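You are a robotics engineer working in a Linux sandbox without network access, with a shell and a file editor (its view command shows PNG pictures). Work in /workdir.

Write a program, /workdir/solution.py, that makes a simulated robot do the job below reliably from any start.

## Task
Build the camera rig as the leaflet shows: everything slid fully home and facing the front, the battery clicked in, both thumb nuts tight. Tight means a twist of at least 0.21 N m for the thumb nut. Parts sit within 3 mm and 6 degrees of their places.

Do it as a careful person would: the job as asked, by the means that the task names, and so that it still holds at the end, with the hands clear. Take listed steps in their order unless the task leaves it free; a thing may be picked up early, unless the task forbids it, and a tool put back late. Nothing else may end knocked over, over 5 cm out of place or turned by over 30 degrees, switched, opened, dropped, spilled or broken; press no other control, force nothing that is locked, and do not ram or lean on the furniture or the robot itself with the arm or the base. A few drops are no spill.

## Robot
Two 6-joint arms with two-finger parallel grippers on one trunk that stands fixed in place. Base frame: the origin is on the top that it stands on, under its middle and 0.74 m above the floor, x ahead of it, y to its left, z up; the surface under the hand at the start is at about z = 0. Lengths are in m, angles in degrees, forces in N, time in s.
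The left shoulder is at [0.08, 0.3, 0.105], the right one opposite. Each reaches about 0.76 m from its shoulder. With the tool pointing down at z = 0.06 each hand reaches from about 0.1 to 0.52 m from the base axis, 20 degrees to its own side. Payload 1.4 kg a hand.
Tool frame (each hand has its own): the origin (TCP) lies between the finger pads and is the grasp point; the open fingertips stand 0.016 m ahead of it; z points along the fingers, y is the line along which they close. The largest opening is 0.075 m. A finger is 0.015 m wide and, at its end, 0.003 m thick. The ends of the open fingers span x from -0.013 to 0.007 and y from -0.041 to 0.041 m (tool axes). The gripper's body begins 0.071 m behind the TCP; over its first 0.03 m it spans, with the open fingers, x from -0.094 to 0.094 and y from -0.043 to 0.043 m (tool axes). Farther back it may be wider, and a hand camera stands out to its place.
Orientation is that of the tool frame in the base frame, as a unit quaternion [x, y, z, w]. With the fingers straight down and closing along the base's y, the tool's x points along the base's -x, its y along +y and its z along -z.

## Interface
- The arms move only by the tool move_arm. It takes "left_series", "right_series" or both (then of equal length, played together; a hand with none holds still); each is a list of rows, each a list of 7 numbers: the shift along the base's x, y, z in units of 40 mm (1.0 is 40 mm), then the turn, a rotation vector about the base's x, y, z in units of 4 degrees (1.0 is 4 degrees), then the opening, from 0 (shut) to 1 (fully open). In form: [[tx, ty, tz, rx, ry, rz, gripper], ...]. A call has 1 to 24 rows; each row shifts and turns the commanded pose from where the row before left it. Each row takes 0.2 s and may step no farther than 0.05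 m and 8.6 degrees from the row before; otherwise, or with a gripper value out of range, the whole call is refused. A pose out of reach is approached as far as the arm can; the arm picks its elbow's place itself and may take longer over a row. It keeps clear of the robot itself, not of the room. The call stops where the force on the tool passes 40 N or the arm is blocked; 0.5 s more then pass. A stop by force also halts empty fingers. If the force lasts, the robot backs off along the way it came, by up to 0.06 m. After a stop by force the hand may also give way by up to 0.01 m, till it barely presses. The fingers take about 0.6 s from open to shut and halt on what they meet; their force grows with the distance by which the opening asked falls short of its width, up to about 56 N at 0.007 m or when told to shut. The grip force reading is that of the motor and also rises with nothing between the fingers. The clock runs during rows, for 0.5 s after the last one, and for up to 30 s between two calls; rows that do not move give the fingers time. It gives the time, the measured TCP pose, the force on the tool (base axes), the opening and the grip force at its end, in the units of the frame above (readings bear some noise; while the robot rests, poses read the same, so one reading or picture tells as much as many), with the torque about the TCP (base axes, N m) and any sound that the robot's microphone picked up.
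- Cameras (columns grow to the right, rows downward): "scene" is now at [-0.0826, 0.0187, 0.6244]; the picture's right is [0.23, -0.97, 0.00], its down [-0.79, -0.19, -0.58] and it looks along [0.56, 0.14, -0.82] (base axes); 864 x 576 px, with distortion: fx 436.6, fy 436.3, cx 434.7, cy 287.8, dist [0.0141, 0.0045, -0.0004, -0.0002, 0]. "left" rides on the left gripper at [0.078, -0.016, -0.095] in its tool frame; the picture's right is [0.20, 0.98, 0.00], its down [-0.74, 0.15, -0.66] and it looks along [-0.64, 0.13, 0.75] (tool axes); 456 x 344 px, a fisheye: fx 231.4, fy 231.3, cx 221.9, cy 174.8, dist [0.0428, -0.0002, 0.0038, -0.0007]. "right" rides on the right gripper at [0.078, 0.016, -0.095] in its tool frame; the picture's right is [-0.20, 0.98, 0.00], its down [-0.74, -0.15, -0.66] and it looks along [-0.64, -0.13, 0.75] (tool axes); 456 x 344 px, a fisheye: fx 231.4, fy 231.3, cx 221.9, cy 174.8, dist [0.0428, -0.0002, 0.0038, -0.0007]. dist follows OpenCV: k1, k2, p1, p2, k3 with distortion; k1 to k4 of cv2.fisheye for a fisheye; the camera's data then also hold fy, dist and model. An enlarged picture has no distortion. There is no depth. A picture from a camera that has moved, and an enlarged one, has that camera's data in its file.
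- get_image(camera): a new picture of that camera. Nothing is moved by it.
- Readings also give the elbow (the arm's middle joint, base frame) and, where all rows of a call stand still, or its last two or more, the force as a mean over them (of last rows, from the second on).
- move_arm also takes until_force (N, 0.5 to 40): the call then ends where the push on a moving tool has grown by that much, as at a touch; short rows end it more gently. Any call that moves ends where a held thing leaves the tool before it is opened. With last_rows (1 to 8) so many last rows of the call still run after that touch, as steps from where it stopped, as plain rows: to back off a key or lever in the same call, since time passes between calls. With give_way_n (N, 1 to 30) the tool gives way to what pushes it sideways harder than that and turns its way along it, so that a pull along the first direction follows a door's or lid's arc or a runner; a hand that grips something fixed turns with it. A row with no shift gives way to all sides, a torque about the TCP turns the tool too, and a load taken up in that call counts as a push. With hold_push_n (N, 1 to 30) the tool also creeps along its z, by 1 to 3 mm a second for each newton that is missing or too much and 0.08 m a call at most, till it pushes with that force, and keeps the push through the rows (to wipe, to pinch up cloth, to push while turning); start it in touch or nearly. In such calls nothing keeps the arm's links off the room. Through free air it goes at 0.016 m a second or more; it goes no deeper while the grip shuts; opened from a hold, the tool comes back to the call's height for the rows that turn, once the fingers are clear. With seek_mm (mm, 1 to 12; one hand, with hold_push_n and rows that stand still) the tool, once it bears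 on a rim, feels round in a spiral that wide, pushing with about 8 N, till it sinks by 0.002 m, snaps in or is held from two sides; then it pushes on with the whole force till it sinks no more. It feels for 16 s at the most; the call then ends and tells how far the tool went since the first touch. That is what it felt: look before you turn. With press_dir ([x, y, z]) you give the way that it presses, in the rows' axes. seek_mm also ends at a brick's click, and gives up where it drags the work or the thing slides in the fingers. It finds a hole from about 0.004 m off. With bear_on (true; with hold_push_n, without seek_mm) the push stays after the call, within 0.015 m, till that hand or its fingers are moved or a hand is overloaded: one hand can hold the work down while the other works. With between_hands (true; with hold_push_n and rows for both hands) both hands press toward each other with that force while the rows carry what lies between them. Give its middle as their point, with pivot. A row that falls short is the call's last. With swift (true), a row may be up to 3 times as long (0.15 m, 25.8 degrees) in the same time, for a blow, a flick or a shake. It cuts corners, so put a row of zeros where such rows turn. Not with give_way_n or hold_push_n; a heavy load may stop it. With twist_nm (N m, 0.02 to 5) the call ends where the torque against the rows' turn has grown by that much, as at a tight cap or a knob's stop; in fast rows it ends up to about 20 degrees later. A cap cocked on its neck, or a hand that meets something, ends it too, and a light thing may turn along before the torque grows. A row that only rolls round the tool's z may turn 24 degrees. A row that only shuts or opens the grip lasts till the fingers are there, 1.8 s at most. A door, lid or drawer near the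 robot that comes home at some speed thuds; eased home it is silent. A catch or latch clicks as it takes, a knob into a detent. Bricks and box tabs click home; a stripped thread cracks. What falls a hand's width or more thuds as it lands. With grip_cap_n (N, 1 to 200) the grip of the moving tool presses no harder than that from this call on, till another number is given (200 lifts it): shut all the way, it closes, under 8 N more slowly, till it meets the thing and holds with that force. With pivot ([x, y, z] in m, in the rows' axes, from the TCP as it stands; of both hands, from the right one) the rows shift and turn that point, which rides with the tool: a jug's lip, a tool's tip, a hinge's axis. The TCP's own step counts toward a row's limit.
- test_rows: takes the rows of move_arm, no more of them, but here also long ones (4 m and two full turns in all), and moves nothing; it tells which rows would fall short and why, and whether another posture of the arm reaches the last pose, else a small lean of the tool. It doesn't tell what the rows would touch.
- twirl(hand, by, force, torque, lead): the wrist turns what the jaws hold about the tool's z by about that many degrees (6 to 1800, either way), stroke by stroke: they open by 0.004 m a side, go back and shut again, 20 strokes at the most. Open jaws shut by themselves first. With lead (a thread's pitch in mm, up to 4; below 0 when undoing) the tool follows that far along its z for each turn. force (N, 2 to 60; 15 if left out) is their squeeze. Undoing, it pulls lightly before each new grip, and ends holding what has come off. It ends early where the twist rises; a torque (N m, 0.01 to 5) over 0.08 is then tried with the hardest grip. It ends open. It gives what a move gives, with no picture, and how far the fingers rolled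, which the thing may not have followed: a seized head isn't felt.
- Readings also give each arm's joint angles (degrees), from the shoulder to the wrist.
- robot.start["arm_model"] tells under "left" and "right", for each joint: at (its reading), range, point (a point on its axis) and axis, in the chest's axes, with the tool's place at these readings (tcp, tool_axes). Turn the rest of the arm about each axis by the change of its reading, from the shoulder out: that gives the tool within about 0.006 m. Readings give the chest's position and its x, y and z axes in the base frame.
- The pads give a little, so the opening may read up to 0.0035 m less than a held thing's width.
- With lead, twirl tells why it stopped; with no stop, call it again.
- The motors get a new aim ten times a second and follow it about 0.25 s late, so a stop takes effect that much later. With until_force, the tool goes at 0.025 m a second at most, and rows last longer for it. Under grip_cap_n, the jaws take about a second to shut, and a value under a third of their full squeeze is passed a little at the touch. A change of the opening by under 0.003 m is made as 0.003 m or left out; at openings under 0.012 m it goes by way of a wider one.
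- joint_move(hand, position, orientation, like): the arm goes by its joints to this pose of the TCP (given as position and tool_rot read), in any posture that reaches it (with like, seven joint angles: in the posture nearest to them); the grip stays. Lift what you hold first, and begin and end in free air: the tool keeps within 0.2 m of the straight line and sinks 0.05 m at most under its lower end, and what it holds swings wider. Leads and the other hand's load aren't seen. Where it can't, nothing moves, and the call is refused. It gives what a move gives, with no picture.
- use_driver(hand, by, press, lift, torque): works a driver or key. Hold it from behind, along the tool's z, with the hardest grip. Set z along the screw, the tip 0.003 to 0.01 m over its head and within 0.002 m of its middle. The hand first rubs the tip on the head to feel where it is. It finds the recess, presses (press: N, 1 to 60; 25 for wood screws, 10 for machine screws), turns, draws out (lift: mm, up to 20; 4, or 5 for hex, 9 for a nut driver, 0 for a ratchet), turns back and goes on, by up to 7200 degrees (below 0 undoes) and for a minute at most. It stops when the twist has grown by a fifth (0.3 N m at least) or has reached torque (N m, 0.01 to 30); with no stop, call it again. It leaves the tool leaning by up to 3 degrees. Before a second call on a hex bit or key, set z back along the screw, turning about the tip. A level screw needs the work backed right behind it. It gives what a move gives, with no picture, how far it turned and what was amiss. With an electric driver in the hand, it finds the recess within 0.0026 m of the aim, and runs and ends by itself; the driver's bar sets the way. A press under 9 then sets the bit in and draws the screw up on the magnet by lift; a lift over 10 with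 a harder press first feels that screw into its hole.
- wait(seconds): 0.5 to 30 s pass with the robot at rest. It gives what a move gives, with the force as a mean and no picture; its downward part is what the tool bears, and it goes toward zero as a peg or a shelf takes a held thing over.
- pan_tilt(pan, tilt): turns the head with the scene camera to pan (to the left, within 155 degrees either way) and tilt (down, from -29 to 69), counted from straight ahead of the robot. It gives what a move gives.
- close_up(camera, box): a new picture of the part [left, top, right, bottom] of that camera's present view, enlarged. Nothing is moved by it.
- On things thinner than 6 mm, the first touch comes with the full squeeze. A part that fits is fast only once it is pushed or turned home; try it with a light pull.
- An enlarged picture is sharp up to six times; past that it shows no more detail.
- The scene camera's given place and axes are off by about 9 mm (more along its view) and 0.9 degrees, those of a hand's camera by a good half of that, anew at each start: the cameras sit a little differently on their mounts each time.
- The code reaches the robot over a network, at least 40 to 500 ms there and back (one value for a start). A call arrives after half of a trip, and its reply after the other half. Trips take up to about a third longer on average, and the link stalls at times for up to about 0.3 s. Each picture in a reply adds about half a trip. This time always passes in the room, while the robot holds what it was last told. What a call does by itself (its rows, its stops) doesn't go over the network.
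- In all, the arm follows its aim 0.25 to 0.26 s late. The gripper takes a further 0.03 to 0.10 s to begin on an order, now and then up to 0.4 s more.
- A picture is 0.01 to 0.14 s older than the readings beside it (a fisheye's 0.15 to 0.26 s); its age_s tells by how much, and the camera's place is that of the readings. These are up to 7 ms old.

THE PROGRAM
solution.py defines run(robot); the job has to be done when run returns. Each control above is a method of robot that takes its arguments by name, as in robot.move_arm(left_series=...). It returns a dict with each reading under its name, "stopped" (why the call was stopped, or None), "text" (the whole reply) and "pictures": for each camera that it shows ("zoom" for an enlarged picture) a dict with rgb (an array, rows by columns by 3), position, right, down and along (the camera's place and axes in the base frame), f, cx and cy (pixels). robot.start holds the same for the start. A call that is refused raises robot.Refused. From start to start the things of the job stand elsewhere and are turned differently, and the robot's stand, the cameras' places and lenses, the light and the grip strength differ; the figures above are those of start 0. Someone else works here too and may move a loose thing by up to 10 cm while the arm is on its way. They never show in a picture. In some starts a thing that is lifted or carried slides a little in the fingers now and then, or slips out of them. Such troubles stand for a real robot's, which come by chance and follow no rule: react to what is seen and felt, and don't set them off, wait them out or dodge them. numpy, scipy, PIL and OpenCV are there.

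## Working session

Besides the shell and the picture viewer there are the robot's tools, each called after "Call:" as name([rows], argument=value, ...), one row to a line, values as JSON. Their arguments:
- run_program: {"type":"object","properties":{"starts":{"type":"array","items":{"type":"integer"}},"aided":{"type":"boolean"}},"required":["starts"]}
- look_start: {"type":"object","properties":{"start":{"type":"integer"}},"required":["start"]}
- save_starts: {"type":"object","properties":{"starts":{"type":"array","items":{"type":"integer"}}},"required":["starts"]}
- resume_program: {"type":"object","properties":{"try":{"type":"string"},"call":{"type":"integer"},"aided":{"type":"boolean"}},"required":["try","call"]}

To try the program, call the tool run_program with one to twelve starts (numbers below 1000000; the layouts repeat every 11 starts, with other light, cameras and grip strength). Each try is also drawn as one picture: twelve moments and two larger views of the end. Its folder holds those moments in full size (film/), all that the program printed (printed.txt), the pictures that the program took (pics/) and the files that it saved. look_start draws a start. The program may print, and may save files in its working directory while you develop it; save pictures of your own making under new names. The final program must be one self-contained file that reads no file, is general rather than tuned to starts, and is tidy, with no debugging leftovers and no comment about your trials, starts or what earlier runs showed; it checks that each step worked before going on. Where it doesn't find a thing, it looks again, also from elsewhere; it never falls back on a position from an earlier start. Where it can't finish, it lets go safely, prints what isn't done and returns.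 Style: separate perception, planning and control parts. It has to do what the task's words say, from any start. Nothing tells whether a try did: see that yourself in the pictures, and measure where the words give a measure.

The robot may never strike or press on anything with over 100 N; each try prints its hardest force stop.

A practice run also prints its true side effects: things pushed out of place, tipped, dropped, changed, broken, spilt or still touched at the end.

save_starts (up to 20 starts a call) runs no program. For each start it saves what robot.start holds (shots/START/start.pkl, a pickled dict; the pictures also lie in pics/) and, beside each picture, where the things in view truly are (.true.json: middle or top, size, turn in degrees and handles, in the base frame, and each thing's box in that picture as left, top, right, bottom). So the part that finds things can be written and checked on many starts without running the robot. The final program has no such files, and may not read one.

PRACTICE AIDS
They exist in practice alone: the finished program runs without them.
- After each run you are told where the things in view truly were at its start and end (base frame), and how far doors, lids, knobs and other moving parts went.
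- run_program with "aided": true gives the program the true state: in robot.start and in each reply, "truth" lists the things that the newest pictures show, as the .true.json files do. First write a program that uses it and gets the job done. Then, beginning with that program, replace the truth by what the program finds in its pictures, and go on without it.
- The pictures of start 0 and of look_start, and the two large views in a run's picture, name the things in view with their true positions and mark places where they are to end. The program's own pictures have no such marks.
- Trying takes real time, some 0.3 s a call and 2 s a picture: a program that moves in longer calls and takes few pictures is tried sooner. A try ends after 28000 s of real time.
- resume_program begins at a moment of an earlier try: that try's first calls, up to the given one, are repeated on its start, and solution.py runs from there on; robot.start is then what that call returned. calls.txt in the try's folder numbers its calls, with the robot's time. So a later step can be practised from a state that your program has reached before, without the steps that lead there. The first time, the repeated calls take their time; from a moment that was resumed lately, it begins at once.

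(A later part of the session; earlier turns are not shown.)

```bash
cd /workdir; ls; wc -l src/*.py; ls runs | tail -20; cat dev/m10.py; cat dev/lg.sh
```

```text
dev
old
out
pics
runs
shots
solution.py
src
src_ctx10
src_ctx6
src_ctx8
src_ctx9
start0
   212 src/a_geometry.py
   259 src/b_solids.py
   117 src/c_models.py
   247 src/d_vision.py
   142 src/d_wsearch.py
   227 src/e_belief.py
   289 src/f_world.py
   254 src/f_xfinder.py
   146 src/g_paths.py
   539 src/h_grasps.py
    54 src/h_looks.py
   247 src/i_control.py
   137 src/i_scout.py
   608 src/j_skills.py
   115 src/k_job.py
  3593 total
053_start104
054_start104
055_start104
056_start104
057_start104
058_start104
059_start105
060_start104
061_start104
062_start104
063_start104
064_start104
065_start104
066_start104
067_start104
068_start105
069_start104
069_start105
069_start3
070_start105
class Stop(BaseException): pass
_fit = Job.fit
def _f(s, joint, tol):
    if s.fitting is None and (s.done or ['start'])[-1] not in s.__dict__.setdefault('saved', []):
        s.saved.append((s.done or ['start'])[-1]); save(s, s.saved[-1])
        if CFG.get('until') == s.saved[-1]: raise Stop
    say('=====', joint.name, f'cpu {time.process_time():.0f}', time.strftime('%H:%M:%S'))
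    if s.world.setbacks > CFG.get('setbacks', 99): raise Stop
    _fit(s, joint, tol)
Job.fit = _f
def run(robot):
    global ROBOT
    ROBOT = Counted(robot)
    if 'state' in CFG: job = load('/workdir/runs/' + CFG['state'])
    else:
        if robot.start.get('truth'): TRUE.extend(layout_of(robot))
        job = Job(ROBOT)
    JOB.append(job)
    try:
        if 'state' in CFG: job.scout.start = lambda: None
        if CFG.get('until') == 'found':
            job.persist(job.scout.start, 1); job.persist(lambda: job.scout.find_missing(8), 1); say('END', [f'{b.kind[:4]} {off(b.kind, b.pose())} c{b.certainty:.0f}' for b in job.world.known()], 'MISSING', [b.kind for b in job.world.missing()])
        else: job.run()
    except Stop: pass
    say('FINISHED', job.done, f'cpu {time.process_time():.0f}', time.strftime('%H:%M:%S'))
#!/bin/bash
for r in runs/$1*; do echo $r; grep -vE "  see.*([^DE]|D )$|SAVED|check_load|  reach|seize|slide_to${2:+|$2}" $r/log.txt | sed -E 's/ +/ /g' | cut -c1-150; done
```

```bash
cd /workdir; sed -n 1,320p src/j_skills.py
```

```text
# =====================================================================================
# Control: taking, passing and putting down
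# =====================================================================================

class Handler:
    """Takes things, passes them from hand to hand and puts them down."""

    def __init__(self, world, drivers, scout):
        self.world, self.drivers, self.scout = world, drivers, scout

    def opening_for(self, body, hold):
        """The widest useful opening that the things round a grasp allow."""
        world, arm = self.world, hold.arm
        q = arm.posture_for(body.pose() @ hold.tool())[0][None]
        openings = [min(hold.grasp.width() + room * MM, WIDEST) for room in (24, 18, 12)]
        gaps = [Space(arm, world.obstacles(arm, [body]), world.wall, opening).clearance(q, 6 * MM)[0] for opening in openings]
        return next(opening for opening, gap in zip(openings, gaps) if gap > gaps[-1] - MM)

    def reach(self, body, hold, opening, tolerance=1.5 * MM):
        """Brings the open fingers round a thing, steering by the hand's camera."""
        arm, driver = hold.arm, self.drivers[hold.arm]

        def aim(back):
            return body.pose() @ hold.tool() @ shift(z=-back)

        driver.opening = opening
        driver.travel(driver.first_free([aim(back) for back in (0.05, 0.04, 0.03)]))
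        for back in (0.02, 0.0):
            body.loosen(spread_of([0.5, 0.5, 0.1], [0.1, 0.1, 0.5]), body.level_axes())
            if not self.world.look_at(arm.camera, body).good:
                self.world.lose(body)
                raise Trouble(f"the {body.kind} is not where it was")
            driver.glide(aim(back), 6 * MM)
        for _ in range(2):
            if pose_gap(arm.tool.pose(), aim(0))[0] > tolerance:
                driver.glide(aim(0))
        if pose_gap(arm.tool.pose(), aim(0))[0] > 7 * MM:
            raise Trouble(f"the fingers do not get to the {body.kind}")

    def seize(self, body, hold):
        """Shuts the fingers on a thing; loose foam is only cradled, so that it stays round."""
        if hold.grasp.pinch.soft and body.joint is None:
            self.drivers[hold.arm].cradle(hold.grasp.width() - 1.5 * MM)
        else:
            self.drivers[hold.arm].shut(HANDLINGS[body.kind].squeeze)
        if not hold.grasp.fills(hold.arm.width):
            raise Trouble(f"the fingers have missed the {body.kind}")

    def is_held(self, arm):
        """Whether the load is still in the fingers; those that only cradle it are shut to feel that."""
        if self.drivers[arm].opening > 0:
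            with contextlib.suppress(Trouble):
                self.drivers[arm].shut(HANDLINGS[arm.load.kind].squeeze)
        return arm.load.grasp.fills(arm.width)

    def take(self, body, hold):
        """The thing now rides in the fingers, which have centred it."""
        arm, grasp = hold.arm, hold.grasp
        body.relabel(hold.symmetry)
        body.attach(arm.tool)
        arm.load, body.grasp, body.pressed_to = body, grasp, arm.width
        body.loosen(spread_of([0.7, 3, 0.7], np.array([3, 2, 3]) * (1 + 3 * grasp.skewed)), grasp.pads())
        body.expect(arm.tool, inv(grasp.tool), spread_of([50, 0.3, 50], np.array([1, 50, 1]) * (1 + 20 * grasp.skewed)), grasp.pads())

    def check_load(self, arm):
        """Looks how the load lies in the fingers."""
        body = arm.load
        if not (self.world.look_at(arm.camera, body).good or self.world.look_at(self.world.scene, body).good):
            raise Trouble(f"the {body.kind} does not lie in the fingers as it should")

    def pick(self, body, hold):
        driver = self.drivers.use(hold.arm)
        self.reach(body, hold, self.opening_for(body, hold))
        lift = lift_of(hold.arm, body.kind, body.pose())
        self.seize(body, hold)
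        self.take(body, hold)
        driver.withdraw(lift)
        self.check_load(hold.arm)

    def open_hand(self, arm, parent, room=12 * MM):
        """Opens the fingers; the load stays on a parent from now on."""
        body, opening = arm.load, arm.load.grasp.width() + room
        body.attach(parent)
        arm.load = body.grasp = None
        self.drivers[arm].open(opening)

    def back_off(self, arm):
        self.drivers[arm].withdraw(-0.035 * arm.tool.pose()[:3, 2])

    def put(self, arm, goal):
        driver, body = self.drivers[arm], arm.load
        driver.travel(driver.posture(arm.tool_for(pose(lift_of(arm, body.kind, goal)) @ goal)))
        self.check_load(arm)
        self.world.look_at(self.world.scene, body)
        driver.glide(arm.tool_for(shift(z=5 * MM) @ goal))
        driver.glide(arm.tool_for(shift(z=-2 * MM) @ goal), 2.5 * MM, free=False)
        driver.press([arm.q], -1.5 * Z, apply(body.local, body.model.centre))
        driver.relax()
        self.open_hand(arm, None)
        body.loosen(spread_of(2, 3), body.level_axes())
        body.expect(None, goal, spread_of([50, 50, 0.2], [0.2, 0.2, 50]), body.level_axes())
        self.back_off(arm)
        if not self.world.look_at(arm.camera, body).good:
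            body.astray = body.tumbled = True
            raise Trouble(f"the {body.kind} does not stand as it was put down")

    def set_down(self, arm):
        """Puts the load on a free spot, or the filter back in its holder."""
        self.drivers.use(arm)
        goal = plan_set_down(self.world, arm)
        if goal is None:
            raise Trouble(f"there is no place to put the {arm.load.kind} down")
        self.put(arm, goal)

    def give_up_lost(self, arm):
        """Opens fingers that have lost their load, which may lie in any way below them."""
        body = arm.load
        self.open_hand(arm, None)
        body.local = shift(z=-apply(body.pose(), body.model.corners)[:, 2].min()) @ body.local
        body.astray, body.tumbled, body.joint = True, True, None

    def get_clear(self, arm):
        """Opens an empty hand and draws it back from whatever it is close to."""
        driver = self.drivers[arm]
        if driver.opening == 0:
            driver.relax()
            driver.open(arm.width + 0.016)
        if driver.space().clearance(arm.q[None])[0] < 0.015:
            self.back_off(arm)

    def hand_over(self, giver, goal, taker):
        body, driver = giver.load, self.drivers[giver]
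        driver.travel(driver.posture(giver.tool_for(goal)))
        self.check_load(giver)
        self.world.look_at(self.world.scene, body)
        self.reach(body, taker, min(taker.grasp.width() + PASSING_ROOM, WIDEST), MM)
        self.seize(body, taker)
        self.open_hand(giver, None, PASSING_ROOM)
        self.take(body, taker)
        self.back_off(giver)
        driver.park()
        self.check_load(taker.arm)

    def fetch(self, body, joint, host):
        """Gets a thing into a hand that can fit it; its axes are then those that it will have in its seat."""
        for _ in range(10):
            if body.astray:
                raise Trouble(f"the {body.kind} is not where it was")
            leg = plan_leg(self.world, body, joint, host)
            if leg is None:
                raise Trouble(f"no grasp takes the {body.kind} to its seat")
            if not self.scout.overlook(leg.body, leg.pick):
                self.scout.find_missing(4)
                continue
            self.pick(leg.body, leg.pick)
            if leg.taker is not None:
                self.hand_over(leg.pick.arm, leg.goal, leg.taker)
            elif leg.goal is not None:
                self.put(leg.pick.arm, leg.goal)
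            if leg.seat_symmetry is not None:
                body.relabel(inv(leg.seat_symmetry))
                return (leg.taker or leg.pick).arm
        raise Trouble(f"the {body.kind} does not come into a fitting grasp")


# =====================================================================================
# Control: fitting a thing to its host
# =====================================================================================

class Fitting:
    """One step of the leaflet: a thing is brought to its host and slid straight home."""

    DITHERS = [(0, 0), (0, 0), *[(radius * math.cos(2.4 * i), radius * math.sin(2.4 * i))
                                 for i, radius in enumerate(np.linspace(0.7, 2.0, 12) * MM)]]
    HOVER, AIM, TOUCH, DRAG = 2.5 * MM, 0.45 * MM, 6 * MM, 0.5

    def __init__(self, handler, joint, body, host):
        self.handler, self.world, self.joint, self.body, self.host = handler, handler.world, joint, body, host
        self.tips, self.travel, self.stop = np.array(joint.tips) * MM, joint.travel * MM, joint.last_stretch * MM
        self.onward = -Z if joint.shoe else joint.way
        self.arm = self.driver = None

    def misfit(self):
        """How far the thing is short of its seat, how far beside its way, and by how much it is turned."""
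        handling, centre, T = HANDLINGS[self.body.kind], self.body.model.centre, self.body.pose_in(self.host)
        error = inv(self.joint.at(0)) @ T @ self.joint.symmetry_toward(T)
        offset, turned = apply(error, centre) - centre, rotvec(error[:3, :3])
        return (-offset @ self.joint.way, np.linalg.norm(np.cross(offset, self.joint.way)),
                np.linalg.norm(turned - handling.round * (turned @ handling.round)))

    def short(self):
        return self.misfit()[0]

    def engaged(self):
        short, beside, turned = self.misfit()
        return -8 * MM < short < self.travel - 3 * MM and beside < (4.5 if self.joint.shoe else 7) * MM and turned < 12 * DEG

    def seated(self, tolerance):
        short, beside, turned = self.misfit()
        return -4 * MM < short < tolerance and beside < 3 * MM and turned < 6 * DEG

    def aim(self, T):
        """The tool's pose that gives the thing a pose on its host."""
        return self.arm.tool_for(self.host.pose() @ T)

    def work_with(self, arm):
        self.arm, self.driver = arm, self.handler.drivers.use(arm)

    def study(self, radius):
        """Looks at the thing's tips and at its host, with the hand's camera and from the head."""
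        bodies = self.world.family(self.host) + [self.body]
        for tip in self.tips if np.ptp(self.tips) > 0.1 else [self.tips.mean(0)]:
            for camera in (self.arm.camera, self.world.scene):
                self.world.look(camera, bodies, apply(self.body.pose(), tip), radius)

    def sight(self, cameras):
        """Looks how the thing sits on its host, and tells whether it has been seen there."""
        body = self.body
        body.loosen(spread_of(0.8 + 1.5 * np.abs(self.joint.way), 1.5), pose(body.model.centre))
        return any([self.world.look(camera, self.world.family(body), body.centre(), body.model.radius + 0.03)[body].good
                    for camera in cameras])

    def inspect(self, arm):
        if not self.sight([arm.camera, self.world.scene]):
            self.body.astray = self.body.tumbled = True
            raise Trouble(f"the {self.joint.name} is not to be seen in its place")

    def has_shifted(self):
        """Whether a thing that had been fitted has left its seat; in doubt, a hand takes a closer look."""
        if self.sight([self.world.scene]) and self.seated(2 * MM):
            return False
        arm = self.handler.scout.look_at(self.body, self.world.arms, 0.25, 0.04, [self.world.scene.pose()[:3, 3]])
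        if arm is not None:
            self.inspect(arm)
        return not self.seated(2 * MM)

    def check_room(self):
        """Makes sure that the hand can follow the thing all the way, as that lies in the fingers now."""
        q, room = self.arm.posture_for(np.array([self.aim(self.joint.entry(6 * MM)), self.aim(self.joint.at(self.stop))]))
        space = Space(self.arm, self.world.obstacles(self.arm), self.world.wall, self.arm.width)
        if room.min() < -3 * DEG or space.clearance(q).min() < -5 * MM:
            raise Trouble(f"the {self.body.kind} has moved too far in the fingers")

    def approach(self):
        self.check_room()
        self.driver.travel(self.driver.first_free([self.aim(self.joint.entry(gap)) for gap in (0.022, 0.016, 0.01)]))
        self.handler.check_load(self.arm)
        self.world.look(self.arm.camera, self.world.family(self.host) + [self.body])
        self.study(0.06)
        self.check_room()
        self.driver.glide(self.aim(self.joint.entry(self.HOVER + 3.5 * MM)), 5 * MM)
        self.study(0.04)

    def push(self, postures, force, down=1.0):
        """Moves on while pushing along the way; a foot is held down in its shoe, and a host is held home in its own."""
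        effort = force * self.joint.way - self.joint.shoe * down * Z
        if self.joint.way[2] and self.host.joint is not None and self.host.joint.shoe:
            effort = effort + (0.4 + 0.2 * force) * Y
        self.driver.press(postures, self.host.pose()[:3, :3] @ effort, apply(self.body.local, self.tips.mean(0)))

    def slide_to(self, short, down=1.0):
        self.push(self.driver.line(self.aim(self.joint.at(short)), 3.5 * MM), self.DRAG + 0.4 * down * self.joint.shoe, down)

    def wiggle(self, force, down=1.0):
        middle = pose(apply(self.body.local, self.tips.mean(0)))
        angle = min(2 * DEG, 1.5 * MM / (np.ptp(self.tips[:, 0]) / 2 + MM))
        tools = [self.arm.tool.pose() @ middle @ turn(axis, side * angle) @ inv(middle)
                 for axis in self.body.local[:3, :3].T for side in (1, 1, -1, -1, 0)]
        self.push(self.driver.postures_near(tools), force, down)

    def hover_for(self, dither):
        return pose(dither[0] * X + dither[1] * np.cross(self.onward, X) * (not self.joint.shoe)) @ self.joint.entry(self.HOVER)

    def misses(self, hover):
        return apply(self.body.pose_in(self.host), self.tips) - apply(hover, self.tips)

    def off_line(self, hover):
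        return np.linalg.norm(np.cross(self.misses(hover), self.onward), axis=1).max()

    def line_up(self, hover):
        """Brings the tips just before the host, and tells how the posture changes with each metre onward."""
        goal, inside = self.driver.posture(np.array([self.aim(hover), self.aim(pose(8 * MM * self.onward) @ hover)]))
        self.driver.home_in(goal, inside, lambda: self.off_line(hover), self.AIM)
        return (inside - goal) / (8 * MM)

    def move_in(self, hover, rate):
        """Moves the tips on into the host, or down before a shoe."""
        depth = self.HOVER + self.TOUCH - self.misses(hover).mean(0) @ self.onward
        self.driver.carry_on(np.outer(np.linspace(0, depth, max(6, int(depth / (1.7 * MM))))[1:], rate))

    def touch_mouth(self, dither):
        hover = self.hover_for(dither)
        self.move_in(hover, self.line_up(hover))

    def is_in(self, depth, look):
        """Whether the thing has gone in so far; a look may show that it is in farther than reckoned."""
        if self.short() > self.travel - depth and look:
            self.study(0.04)
            depth += MM
        return self.short() < self.travel - depth

    def goes_in(self, attempt):
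        return self.is_in(3 * MM, attempt % 3 == 0)

    def enter(self):
        for attempt, dither in enumerate(self.DITHERS):
            self.touch_mouth(dither)
            if self.goes_in(attempt):
                return
            self.draw_out(self.HOVER + 2.5 * MM)
            if attempt % 3 == 1:
                self.handler.check_load(self.arm)
                self.study(0.04)
        raise Trouble(f"the {self.joint.name} does not go in")

    def draw_out(self, gap):
        """Takes the thing back the way that it came."""
        for T in [self.joint.at(self.travel)] * self.joint.shoe + [self.joint.entry(gap)]:
```

```bash
cd /workdir; sed -n 321,608p src/j_skills.py; cat src/k_job.py
```

```text
            self.driver.glide(self.aim(T), 4 * MM, free=False)

    def advance(self):
        """Slides the thing on till it is home; where it sticks, it is rocked and pushed harder."""
        forces = list(self.joint.forces)
        while forces and self.short() > self.stop + MM:
            before = self.short()
            step = min(before - self.stop + 2 * MM, 0.025 if self.joint.way[2] else 0.012)
            self.slide_to(before - step)
            if before - self.short() < 0.35 * step and self.short() > self.stop + MM:
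                self.wiggle(forces.pop(0))
        self.push([self.arm.q] * 2, self.joint.forces[0])
        self.driver.relax()

    def drive_home(self):
        body = self.body
        for _ in range(3):
            self.advance()
            body.loosen(0.2 * np.sqrt(np.diag(body.play())))
            self.world.look(self.arm.camera, self.world.family(self.host) + [body], body.centre(), body.model.radius + 0.02)
            if self.short() < self.stop + 2 * MM:
                break
        if self.short() > self.stop + 5 * MM:
            raise Trouble(f"the {self.joint.name} sticks on its way")
        self.release()

    def release(self):
        self.handler.open_hand(self.arm, self.host)
        self.body.joint = self.joint
        self.handler.back_off(self.arm)
        self.inspect(self.arm)

    def regrasp(self):
        hold = plan_regrasp(self.world, self.body, self.joint, self.host)
        if hold is None:
            raise Trouble(f"no grasp reaches the {self.joint.name} where it sits")
        self.body.relabel(self.joint.symmetry_toward(self.body.pose_in(self.host)))
        self.work_with(hold.arm)
        self.handler.reach(self.body, hold, self.handler.opening_for(self.body, hold))
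        self.handler.seize(self.body, hold)
        self.handler.take(self.body, hold)
        self.body.relabel(inv(hold.symmetry))

    def mend(self):
        """Takes hold of a thing that is on its host, and drives it home."""
        self.regrasp()
        self.drive_home()

    def finish(self, tolerance):
        """Does what is to do once the thing has been slid on, and tells within what it should then be of its seat."""
        if self.seated(tolerance):
            return tolerance
        self.mend()
        return 3 * MM

    def break_off(self):
        """Leaves the thing on its host if it is well in, or else takes it back out."""
        short, beside, _ = self.misfit()
        held = self.handler.is_held(self.arm)
        if held:
            self.driver.relax()
        if self.engaged() and (short < 0.6 * self.travel or not held):
            self.release()
        elif short < self.travel + 0.01 and beside < 0.015 and held:
            self.draw_out(0.015)

    def may_keep_hold(self):
        """Whether the next attempt goes on with the same grasp. The filter would not stand if it were put down."""
        return self.body.setbacks % 2 == 1 or self.body.kind == "filter"

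    def run(self, tolerance):
        """Does what is still to do of the step."""
        holder = next((arm for arm in self.world.arms if arm.load is self.body), None)
        if holder is not None or not self.engaged():
            self.work_with(holder or self.handler.fetch(self.body, self.joint, self.host))
            self.approach()
            self.enter()
            self.drive_home()
        if not (self.engaged() and self.seated(self.finish(tolerance))):
            raise Trouble(f"the {self.joint.name} does not sit as it should")
        self.body.expect(self.host, self.joint.at(0) @ inv(self.joint.symmetry_toward(self.body.pose_in(self.host))),
                         spread_of(0.7, 1.5 + 90 * np.abs(HANDLINGS[self.body.kind].round)), pose(self.body.model.centre))


class Shoeing(Fitting):
    """A foot is set down before its shoe and slid in."""

    DITHERS, AIM, TOUCH = Fitting.DITHERS[:7], MM, 2 * MM

    def goes_in(self, attempt):
        down = min(1.5 + attempt, 6)
        self.slide_to(self.travel - 0.011, down)
        if self.short() > self.travel - 7 * MM:
            self.wiggle(self.joint.forces[0], down)
        return self.is_in(6 * MM, attempt % 3 == 0)


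class Latching(Fitting):
    """The thing slides in as far as its latch and is then pressed home."""

    FORCES = (32, 38, 44, 52)

    def click(self):
        """Presses the thing into its latch with the shut fingers."""
        def top():
            return apply(self.body.pose(), self.body.model.high * Z)

        def aim(height):
            return pose(top() + height * Z, rotation) @ pose(-FINGERTIP)

        plan = plan_press(self.world, self.body, top(), self.host.pose()[:3, :3] @ Y)
        if plan is None:
            raise Trouble(f"no finger reaches the {self.joint.name}")
        arm, rotation, way = plan
        self.work_with(arm)
        driver = self.driver
        driver.travel(driver.first_free([aim(0.02), aim(0.012)]))
        self.world.look(arm.camera, self.world.family(self.body), self.body.centre(), 0.05)
        driver.shut(20)
        driver.heard = ""
        for force in self.FORCES:
            driver.glide(aim(4 * MM), 5 * MM, force == self.FORCES[0])
            driver.glide(aim(-MM), 2 * MM, free=False)
            driver.bear_down(force * way, FINGERTIP)
            if "snap" in driver.heard or "click" in driver.heard:
                break
        driver.withdraw(0.03 * Z)
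        driver.open(WIDEST)
        self.body.nudge(np.concatenate([-self.short() * Z / 2, np.zeros(3)]))
        self.body.loosen(spread_of([0, 0, 5], 0))
        self.inspect(arm)

    def finish(self, tolerance):
        if self.short() > self.stop + 4 * MM:
            self.mend()
        if self.short() > tolerance:
            self.click()
        return tolerance


class Screwing(Fitting):
    """A nut is set on its rod and turned down."""

    PITCH, TIGHT = 1.25 * MM, 0.25

    def twist(self, axis):
        """The torque about an upright axis that the tool reads."""
        return (self.driver.moment + np.cross(self.arm.tool.pose()[:3, 3] - axis[:3, 3], self.driver.force))[2]

    def tighten(self):
        """Turns the nut down stroke by stroke, till two strokes running meet the torque."""
        def axis():
            return self.host.pose() @ self.joint.at(max(0.0, self.short()))

        def arc():
            return self.driver.posture(np.array([axis() @ turn(Z, angle) @ grasp.tool for angle in angles]))

        def stroke(down):
            postures = arc()
            self.driver.press([*postures[1:], postures[-1]], -down * Z, grasp.pinch.contact())
            return self.twist(axis())

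        body, plan = self.body, plan_stroke(self.world, self.body, axis())
        if plan is None:
            raise Trouble(f"no hand can turn the {self.joint.name}")
        arm, grasp, angles = plan
        self.work_with(arm)
        middle = len(angles) // 2
        hold = Hold(arm, grasp, inv(body.pose()) @ axis() @ turn(Z, angles[middle]))
        self.handler.reach(body, hold, STROKE_OPENING)
        self.driver.follow(arc()[middle::-1])
        idle, sinking, met = stroke(0.0), self.PITCH * np.ptp(angles) / (2 * math.pi), 0
        for count in range(int(2 * self.stop / sinking) + 4):
            self.driver.follow(arc()[-2::-1])
            if count % 3 == 0:
                body.loosen(spread_of([0.2, 0.2, 0.6], 0.3))
                self.world.look(arm.camera, [self.host, self.world.the("bar"), body], body.centre(), 0.04)
            self.handler.seize(body, hold)
            met = met + 1 if stroke(1.0) - idle > self.TIGHT else 0
            self.driver.relax()
            self.driver.open(STROKE_OPENING)
            body.nudge(np.concatenate([-np.clip(self.short(), 0, sinking) * Z, np.zeros(3)]))
            if met == 2:
                break
        self.driver.follow(arc()[:middle - 1:-1], free=False)
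        self.handler.back_off(arm)
        self.inspect(arm)
        if met < 2:
            raise Trouble(f"the {self.joint.name} does not get tight")

    def finish(self, tolerance):
        if self.short() > self.stop + 4 * MM:
            self.mend()
        self.tighten()
        return 3 * MM


class Sleeving(Fitting):
    """Foam is slipped over its host. A firm grip flattens its mouth, so it is only cradled till the host is inside."""

    HOVER, TOUCH, DRAG = 3.5 * MM, 12 * MM, 2.0

    def may_keep_hold(self):
        return False

    def enter(self):
        hover = self.hover_for(self.DITHERS[self.body.setbacks % 7])
        for _ in range(4):
            rate = self.line_up(hover)
            self.study(0.04)
            if self.off_line(hover) < 0.7 * MM:
                break
        try:
            self.move_in(hover, rate)
        except Trouble:
            if self.short() > self.travel + 2 * MM:
                raise
            self.push(self.driver.line(self.aim(self.joint.at(self.travel - self.TOUCH)), 2 * MM), 0.5)
        self.driver.shut(HANDLINGS[self.body.kind].squeeze)
        self.driver.relax()
        stays_round = self.arm.width > self.body.grasp.width() - 3.5 * MM
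        if not (stays_round and self.sight([self.arm.camera, self.world.scene]) and self.short() < self.travel - 3 * MM):
            self.draw_out(0.015)
            raise Trouble(f"the {self.joint.name} does not go on")

    def sight(self, cameras):
        """Tries the foam at places all along its host, since its outline tells little of how far on it is."""
        def put(short):
            body.place(self.host, self.joint.at(short), spread_of(0.8 + 2.2 * np.abs(self.joint.way), 2))

        def evidence(short):
            put(short)
            return sum(Sighting(world, view, camera, body, body.pieces()).evidence for camera, view in views)

        world, body, parent, local = self.world, self.body, self.body.parent, self.body.local
        middle = apply(self.host.pose() @ self.joint.at(self.travel / 3), body.model.centre)
        views = [(camera, world.picture(camera, middle, body.model.radius + 0.035)) for camera in cameras]
        for (camera, view), host in itertools.product(views, world.family(self.host)):
            world.observe(view, camera, host)
        put(max(np.arange(0, self.travel, 6 * MM), key=evidence))
        if not any([world.observe(view, camera, body).good for camera, view in views]):
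            body.place(parent, local, spread_of(3, 3))
            return False
        body.attach(parent)
        return True

    def askew(self):
        """How far the foam lies beside its place on the rig, as its host has play in its shoe."""
        centre = self.body.model.centre
        return np.linalg.norm(np.cross(apply(inv(self.square_seat()) @ self.body.pose(), centre) - centre, self.joint.way))

    def square_seat(self):
        return self.host.parent.pose() @ self.host.joint.at(0) @ self.joint.at(0)

    def seated(self, tolerance):
        return super().seated(tolerance) and self.askew() < tolerance + 0.5 * MM

    def advance(self):
        """Slides the foam on till the hand is at its place or is held up."""
        for _ in range(6):
            before = self.short()
            self.slide_to(max(before - 7 * MM, -MM))
            if self.short() < 0 or before - self.short() < 2 * MM:
                break
        self.driver.relax()

    def drive_home(self):
        self.world.look(self.arm.camera, self.world.family(self.host), self.host.centre(), 0.06)
        for _ in range(2):
            self.advance()
            if self.sight([self.arm.camera, self.world.scene]) and self.short() < 0.6 * self.travel:
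                return self.release()
            self.wiggle(self.joint.forces[0])
        raise Trouble(f"the {self.joint.name} sticks on its way")

    def mend(self):
        """Takes a firm hold, which the host inside now allows, slides the foam home and turns both to the front."""
        self.regrasp()
        self.advance()
        seat = self.square_seat()
        goal, onward = self.driver.posture(self.arm.tool_for(np.array([seat @ pose(k * MM * self.joint.way) for k in (0, 1)])))
        self.driver.home_in(goal, onward, self.askew, 0.8 * MM, 3)
        self.driver.carry_on(np.outer([1, 2, 3], onward - goal))
        self.driver.relax()
        self.release()


FITTINGS = dict(camera=Shoeing, light=Shoeing, microphone=Shoeing, battery=Latching, nut=Screwing, windshield=Sleeving)


# =====================================================================================
# The job
# =====================================================================================

class Job:
    """Goes through the leaflet's steps; a step that fails is cleared up and tried anew."""

    ATTEMPTS = 8
    UNLOCKED = ("camera", "hood", "light", "microphone", "filter", "windshield")

    def __init__(self, robot):
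        self.world = World(robot)
        self.drivers = Drivers(self.world)
        self.scout = Scout(self.world, self.drivers)
        self.handler = Handler(self.world, self.drivers, self.scout)
        self.fitting, self.done = None, []

    def persist(self, action, attempts):
        """Tells whether an action worked in one of so many attempts."""
        for _ in range(attempts):
            try:
                action()
                return True
            except (Trouble, self.world.robot.Refused, ValueError) as trouble:
                print(f"Setback: {trouble}.")
                self.world.setbacks += 1
        return False

    def part_for(self, joint):
        """The thing that is in a joint already, or else the nearest one that is free."""
        seat = apply(self.world.the(joint.host).pose(), np.array(joint.seat) * MM)
        parts = [body for body in self.world.bodies
                 if body.kind == joint.kind and (body.joint is None or body.joint.name == joint.name)]
        return min(parts, key=lambda body: (body.joint is None, body.grasp is None, body.astray,
                                            np.linalg.norm(body.centre() - seat)))

    def fitting_for(self, joint):
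        return FITTINGS.get(joint.kind, Fitting)(self.handler, joint, self.part_for(joint), self.world.the(joint.host))

    def clear_up(self, keep):
        """Frees the hands after a setback; a part that was on its way to its seat may be kept in hand."""
        fitting, self.fitting = self.fitting, None
        keep = keep and fitting is not None and fitting.arm is not None
        if fitting is not None:
            fitting.body.setbacks += 1
            keep = keep and fitting.may_keep_hold()
            if fitting.arm is not None and fitting.arm.load is fitting.body:
                fitting.break_off()
        for arm in self.world.arms:
            if arm.load is not None and not self.handler.is_held(arm):
                self.handler.give_up_lost(arm)
            if arm.load is None:
                self.handler.get_clear(arm)
        for arm in self.world.arms:
            if arm.load is not None and not keep:
                self.handler.set_down(arm)

    def is_busy(self):
        return self.fitting is not None or any(arm.load is not None for arm in self.world.arms)

    def fit(self, joint, tolerance):
        if self.is_busy():
            self.clear_up(keep=True)
        if not self.is_busy():
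            self.scout.find_missing(12 if self.part_for(joint).astray or self.world.the(joint.host).astray else 3)
        fitting = self.fitting_for(joint)
        for body in (fitting.body, fitting.host):
            if body.astray:
                raise Trouble(f"the {body.kind} is not to be found")
        self.fitting = fitting
        fitting.run(tolerance)
        self.fitting = None

    def refit(self, joint):
        if self.is_busy() or self.part_for(joint).astray or self.fitting_for(joint).has_shifted():
            self.fit(joint, 2 * MM)

    def review(self, joints):
        """Looks once more at those of some finished steps that nothing locks, and mends what has come undone."""
        for joint in joints:
            if joint.kind in self.UNLOCKED and not self.persist(lambda: self.refit(joint), 3):
                self.done.remove(joint.name)
                self.persist(self.withdraw, 3)

    def build(self):
        for joint in JOINTS:
            if joint.name not in self.done:
                if not self.persist(lambda: self.fit(joint, 1.5 * MM), self.ATTEMPTS):
                    return
                self.done.append(joint.name)
                self.review([under for under in self.finished()
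                             if under.kind == joint.host and not self.fitting_for(under).seated(2 * MM)])
        self.persist(self.withdraw, 3)
        self.review(self.finished())

    def finished(self):
        return [joint for joint in JOINTS if joint.name in self.done]

    def withdraw(self):
        self.clear_up(keep=False)
        for driver in self.drivers.values():
            driver.park()

    def run(self):
        if self.persist(self.scout.start, 2):
            self.build()
        self.persist(self.withdraw, 3)
        undone = [joint.name for joint in JOINTS if joint.name not in self.done]
        print("Not done: " + ", ".join(undone) + "." if undone else "The rig is built.")


def run(robot):
    Job(robot).run()
```

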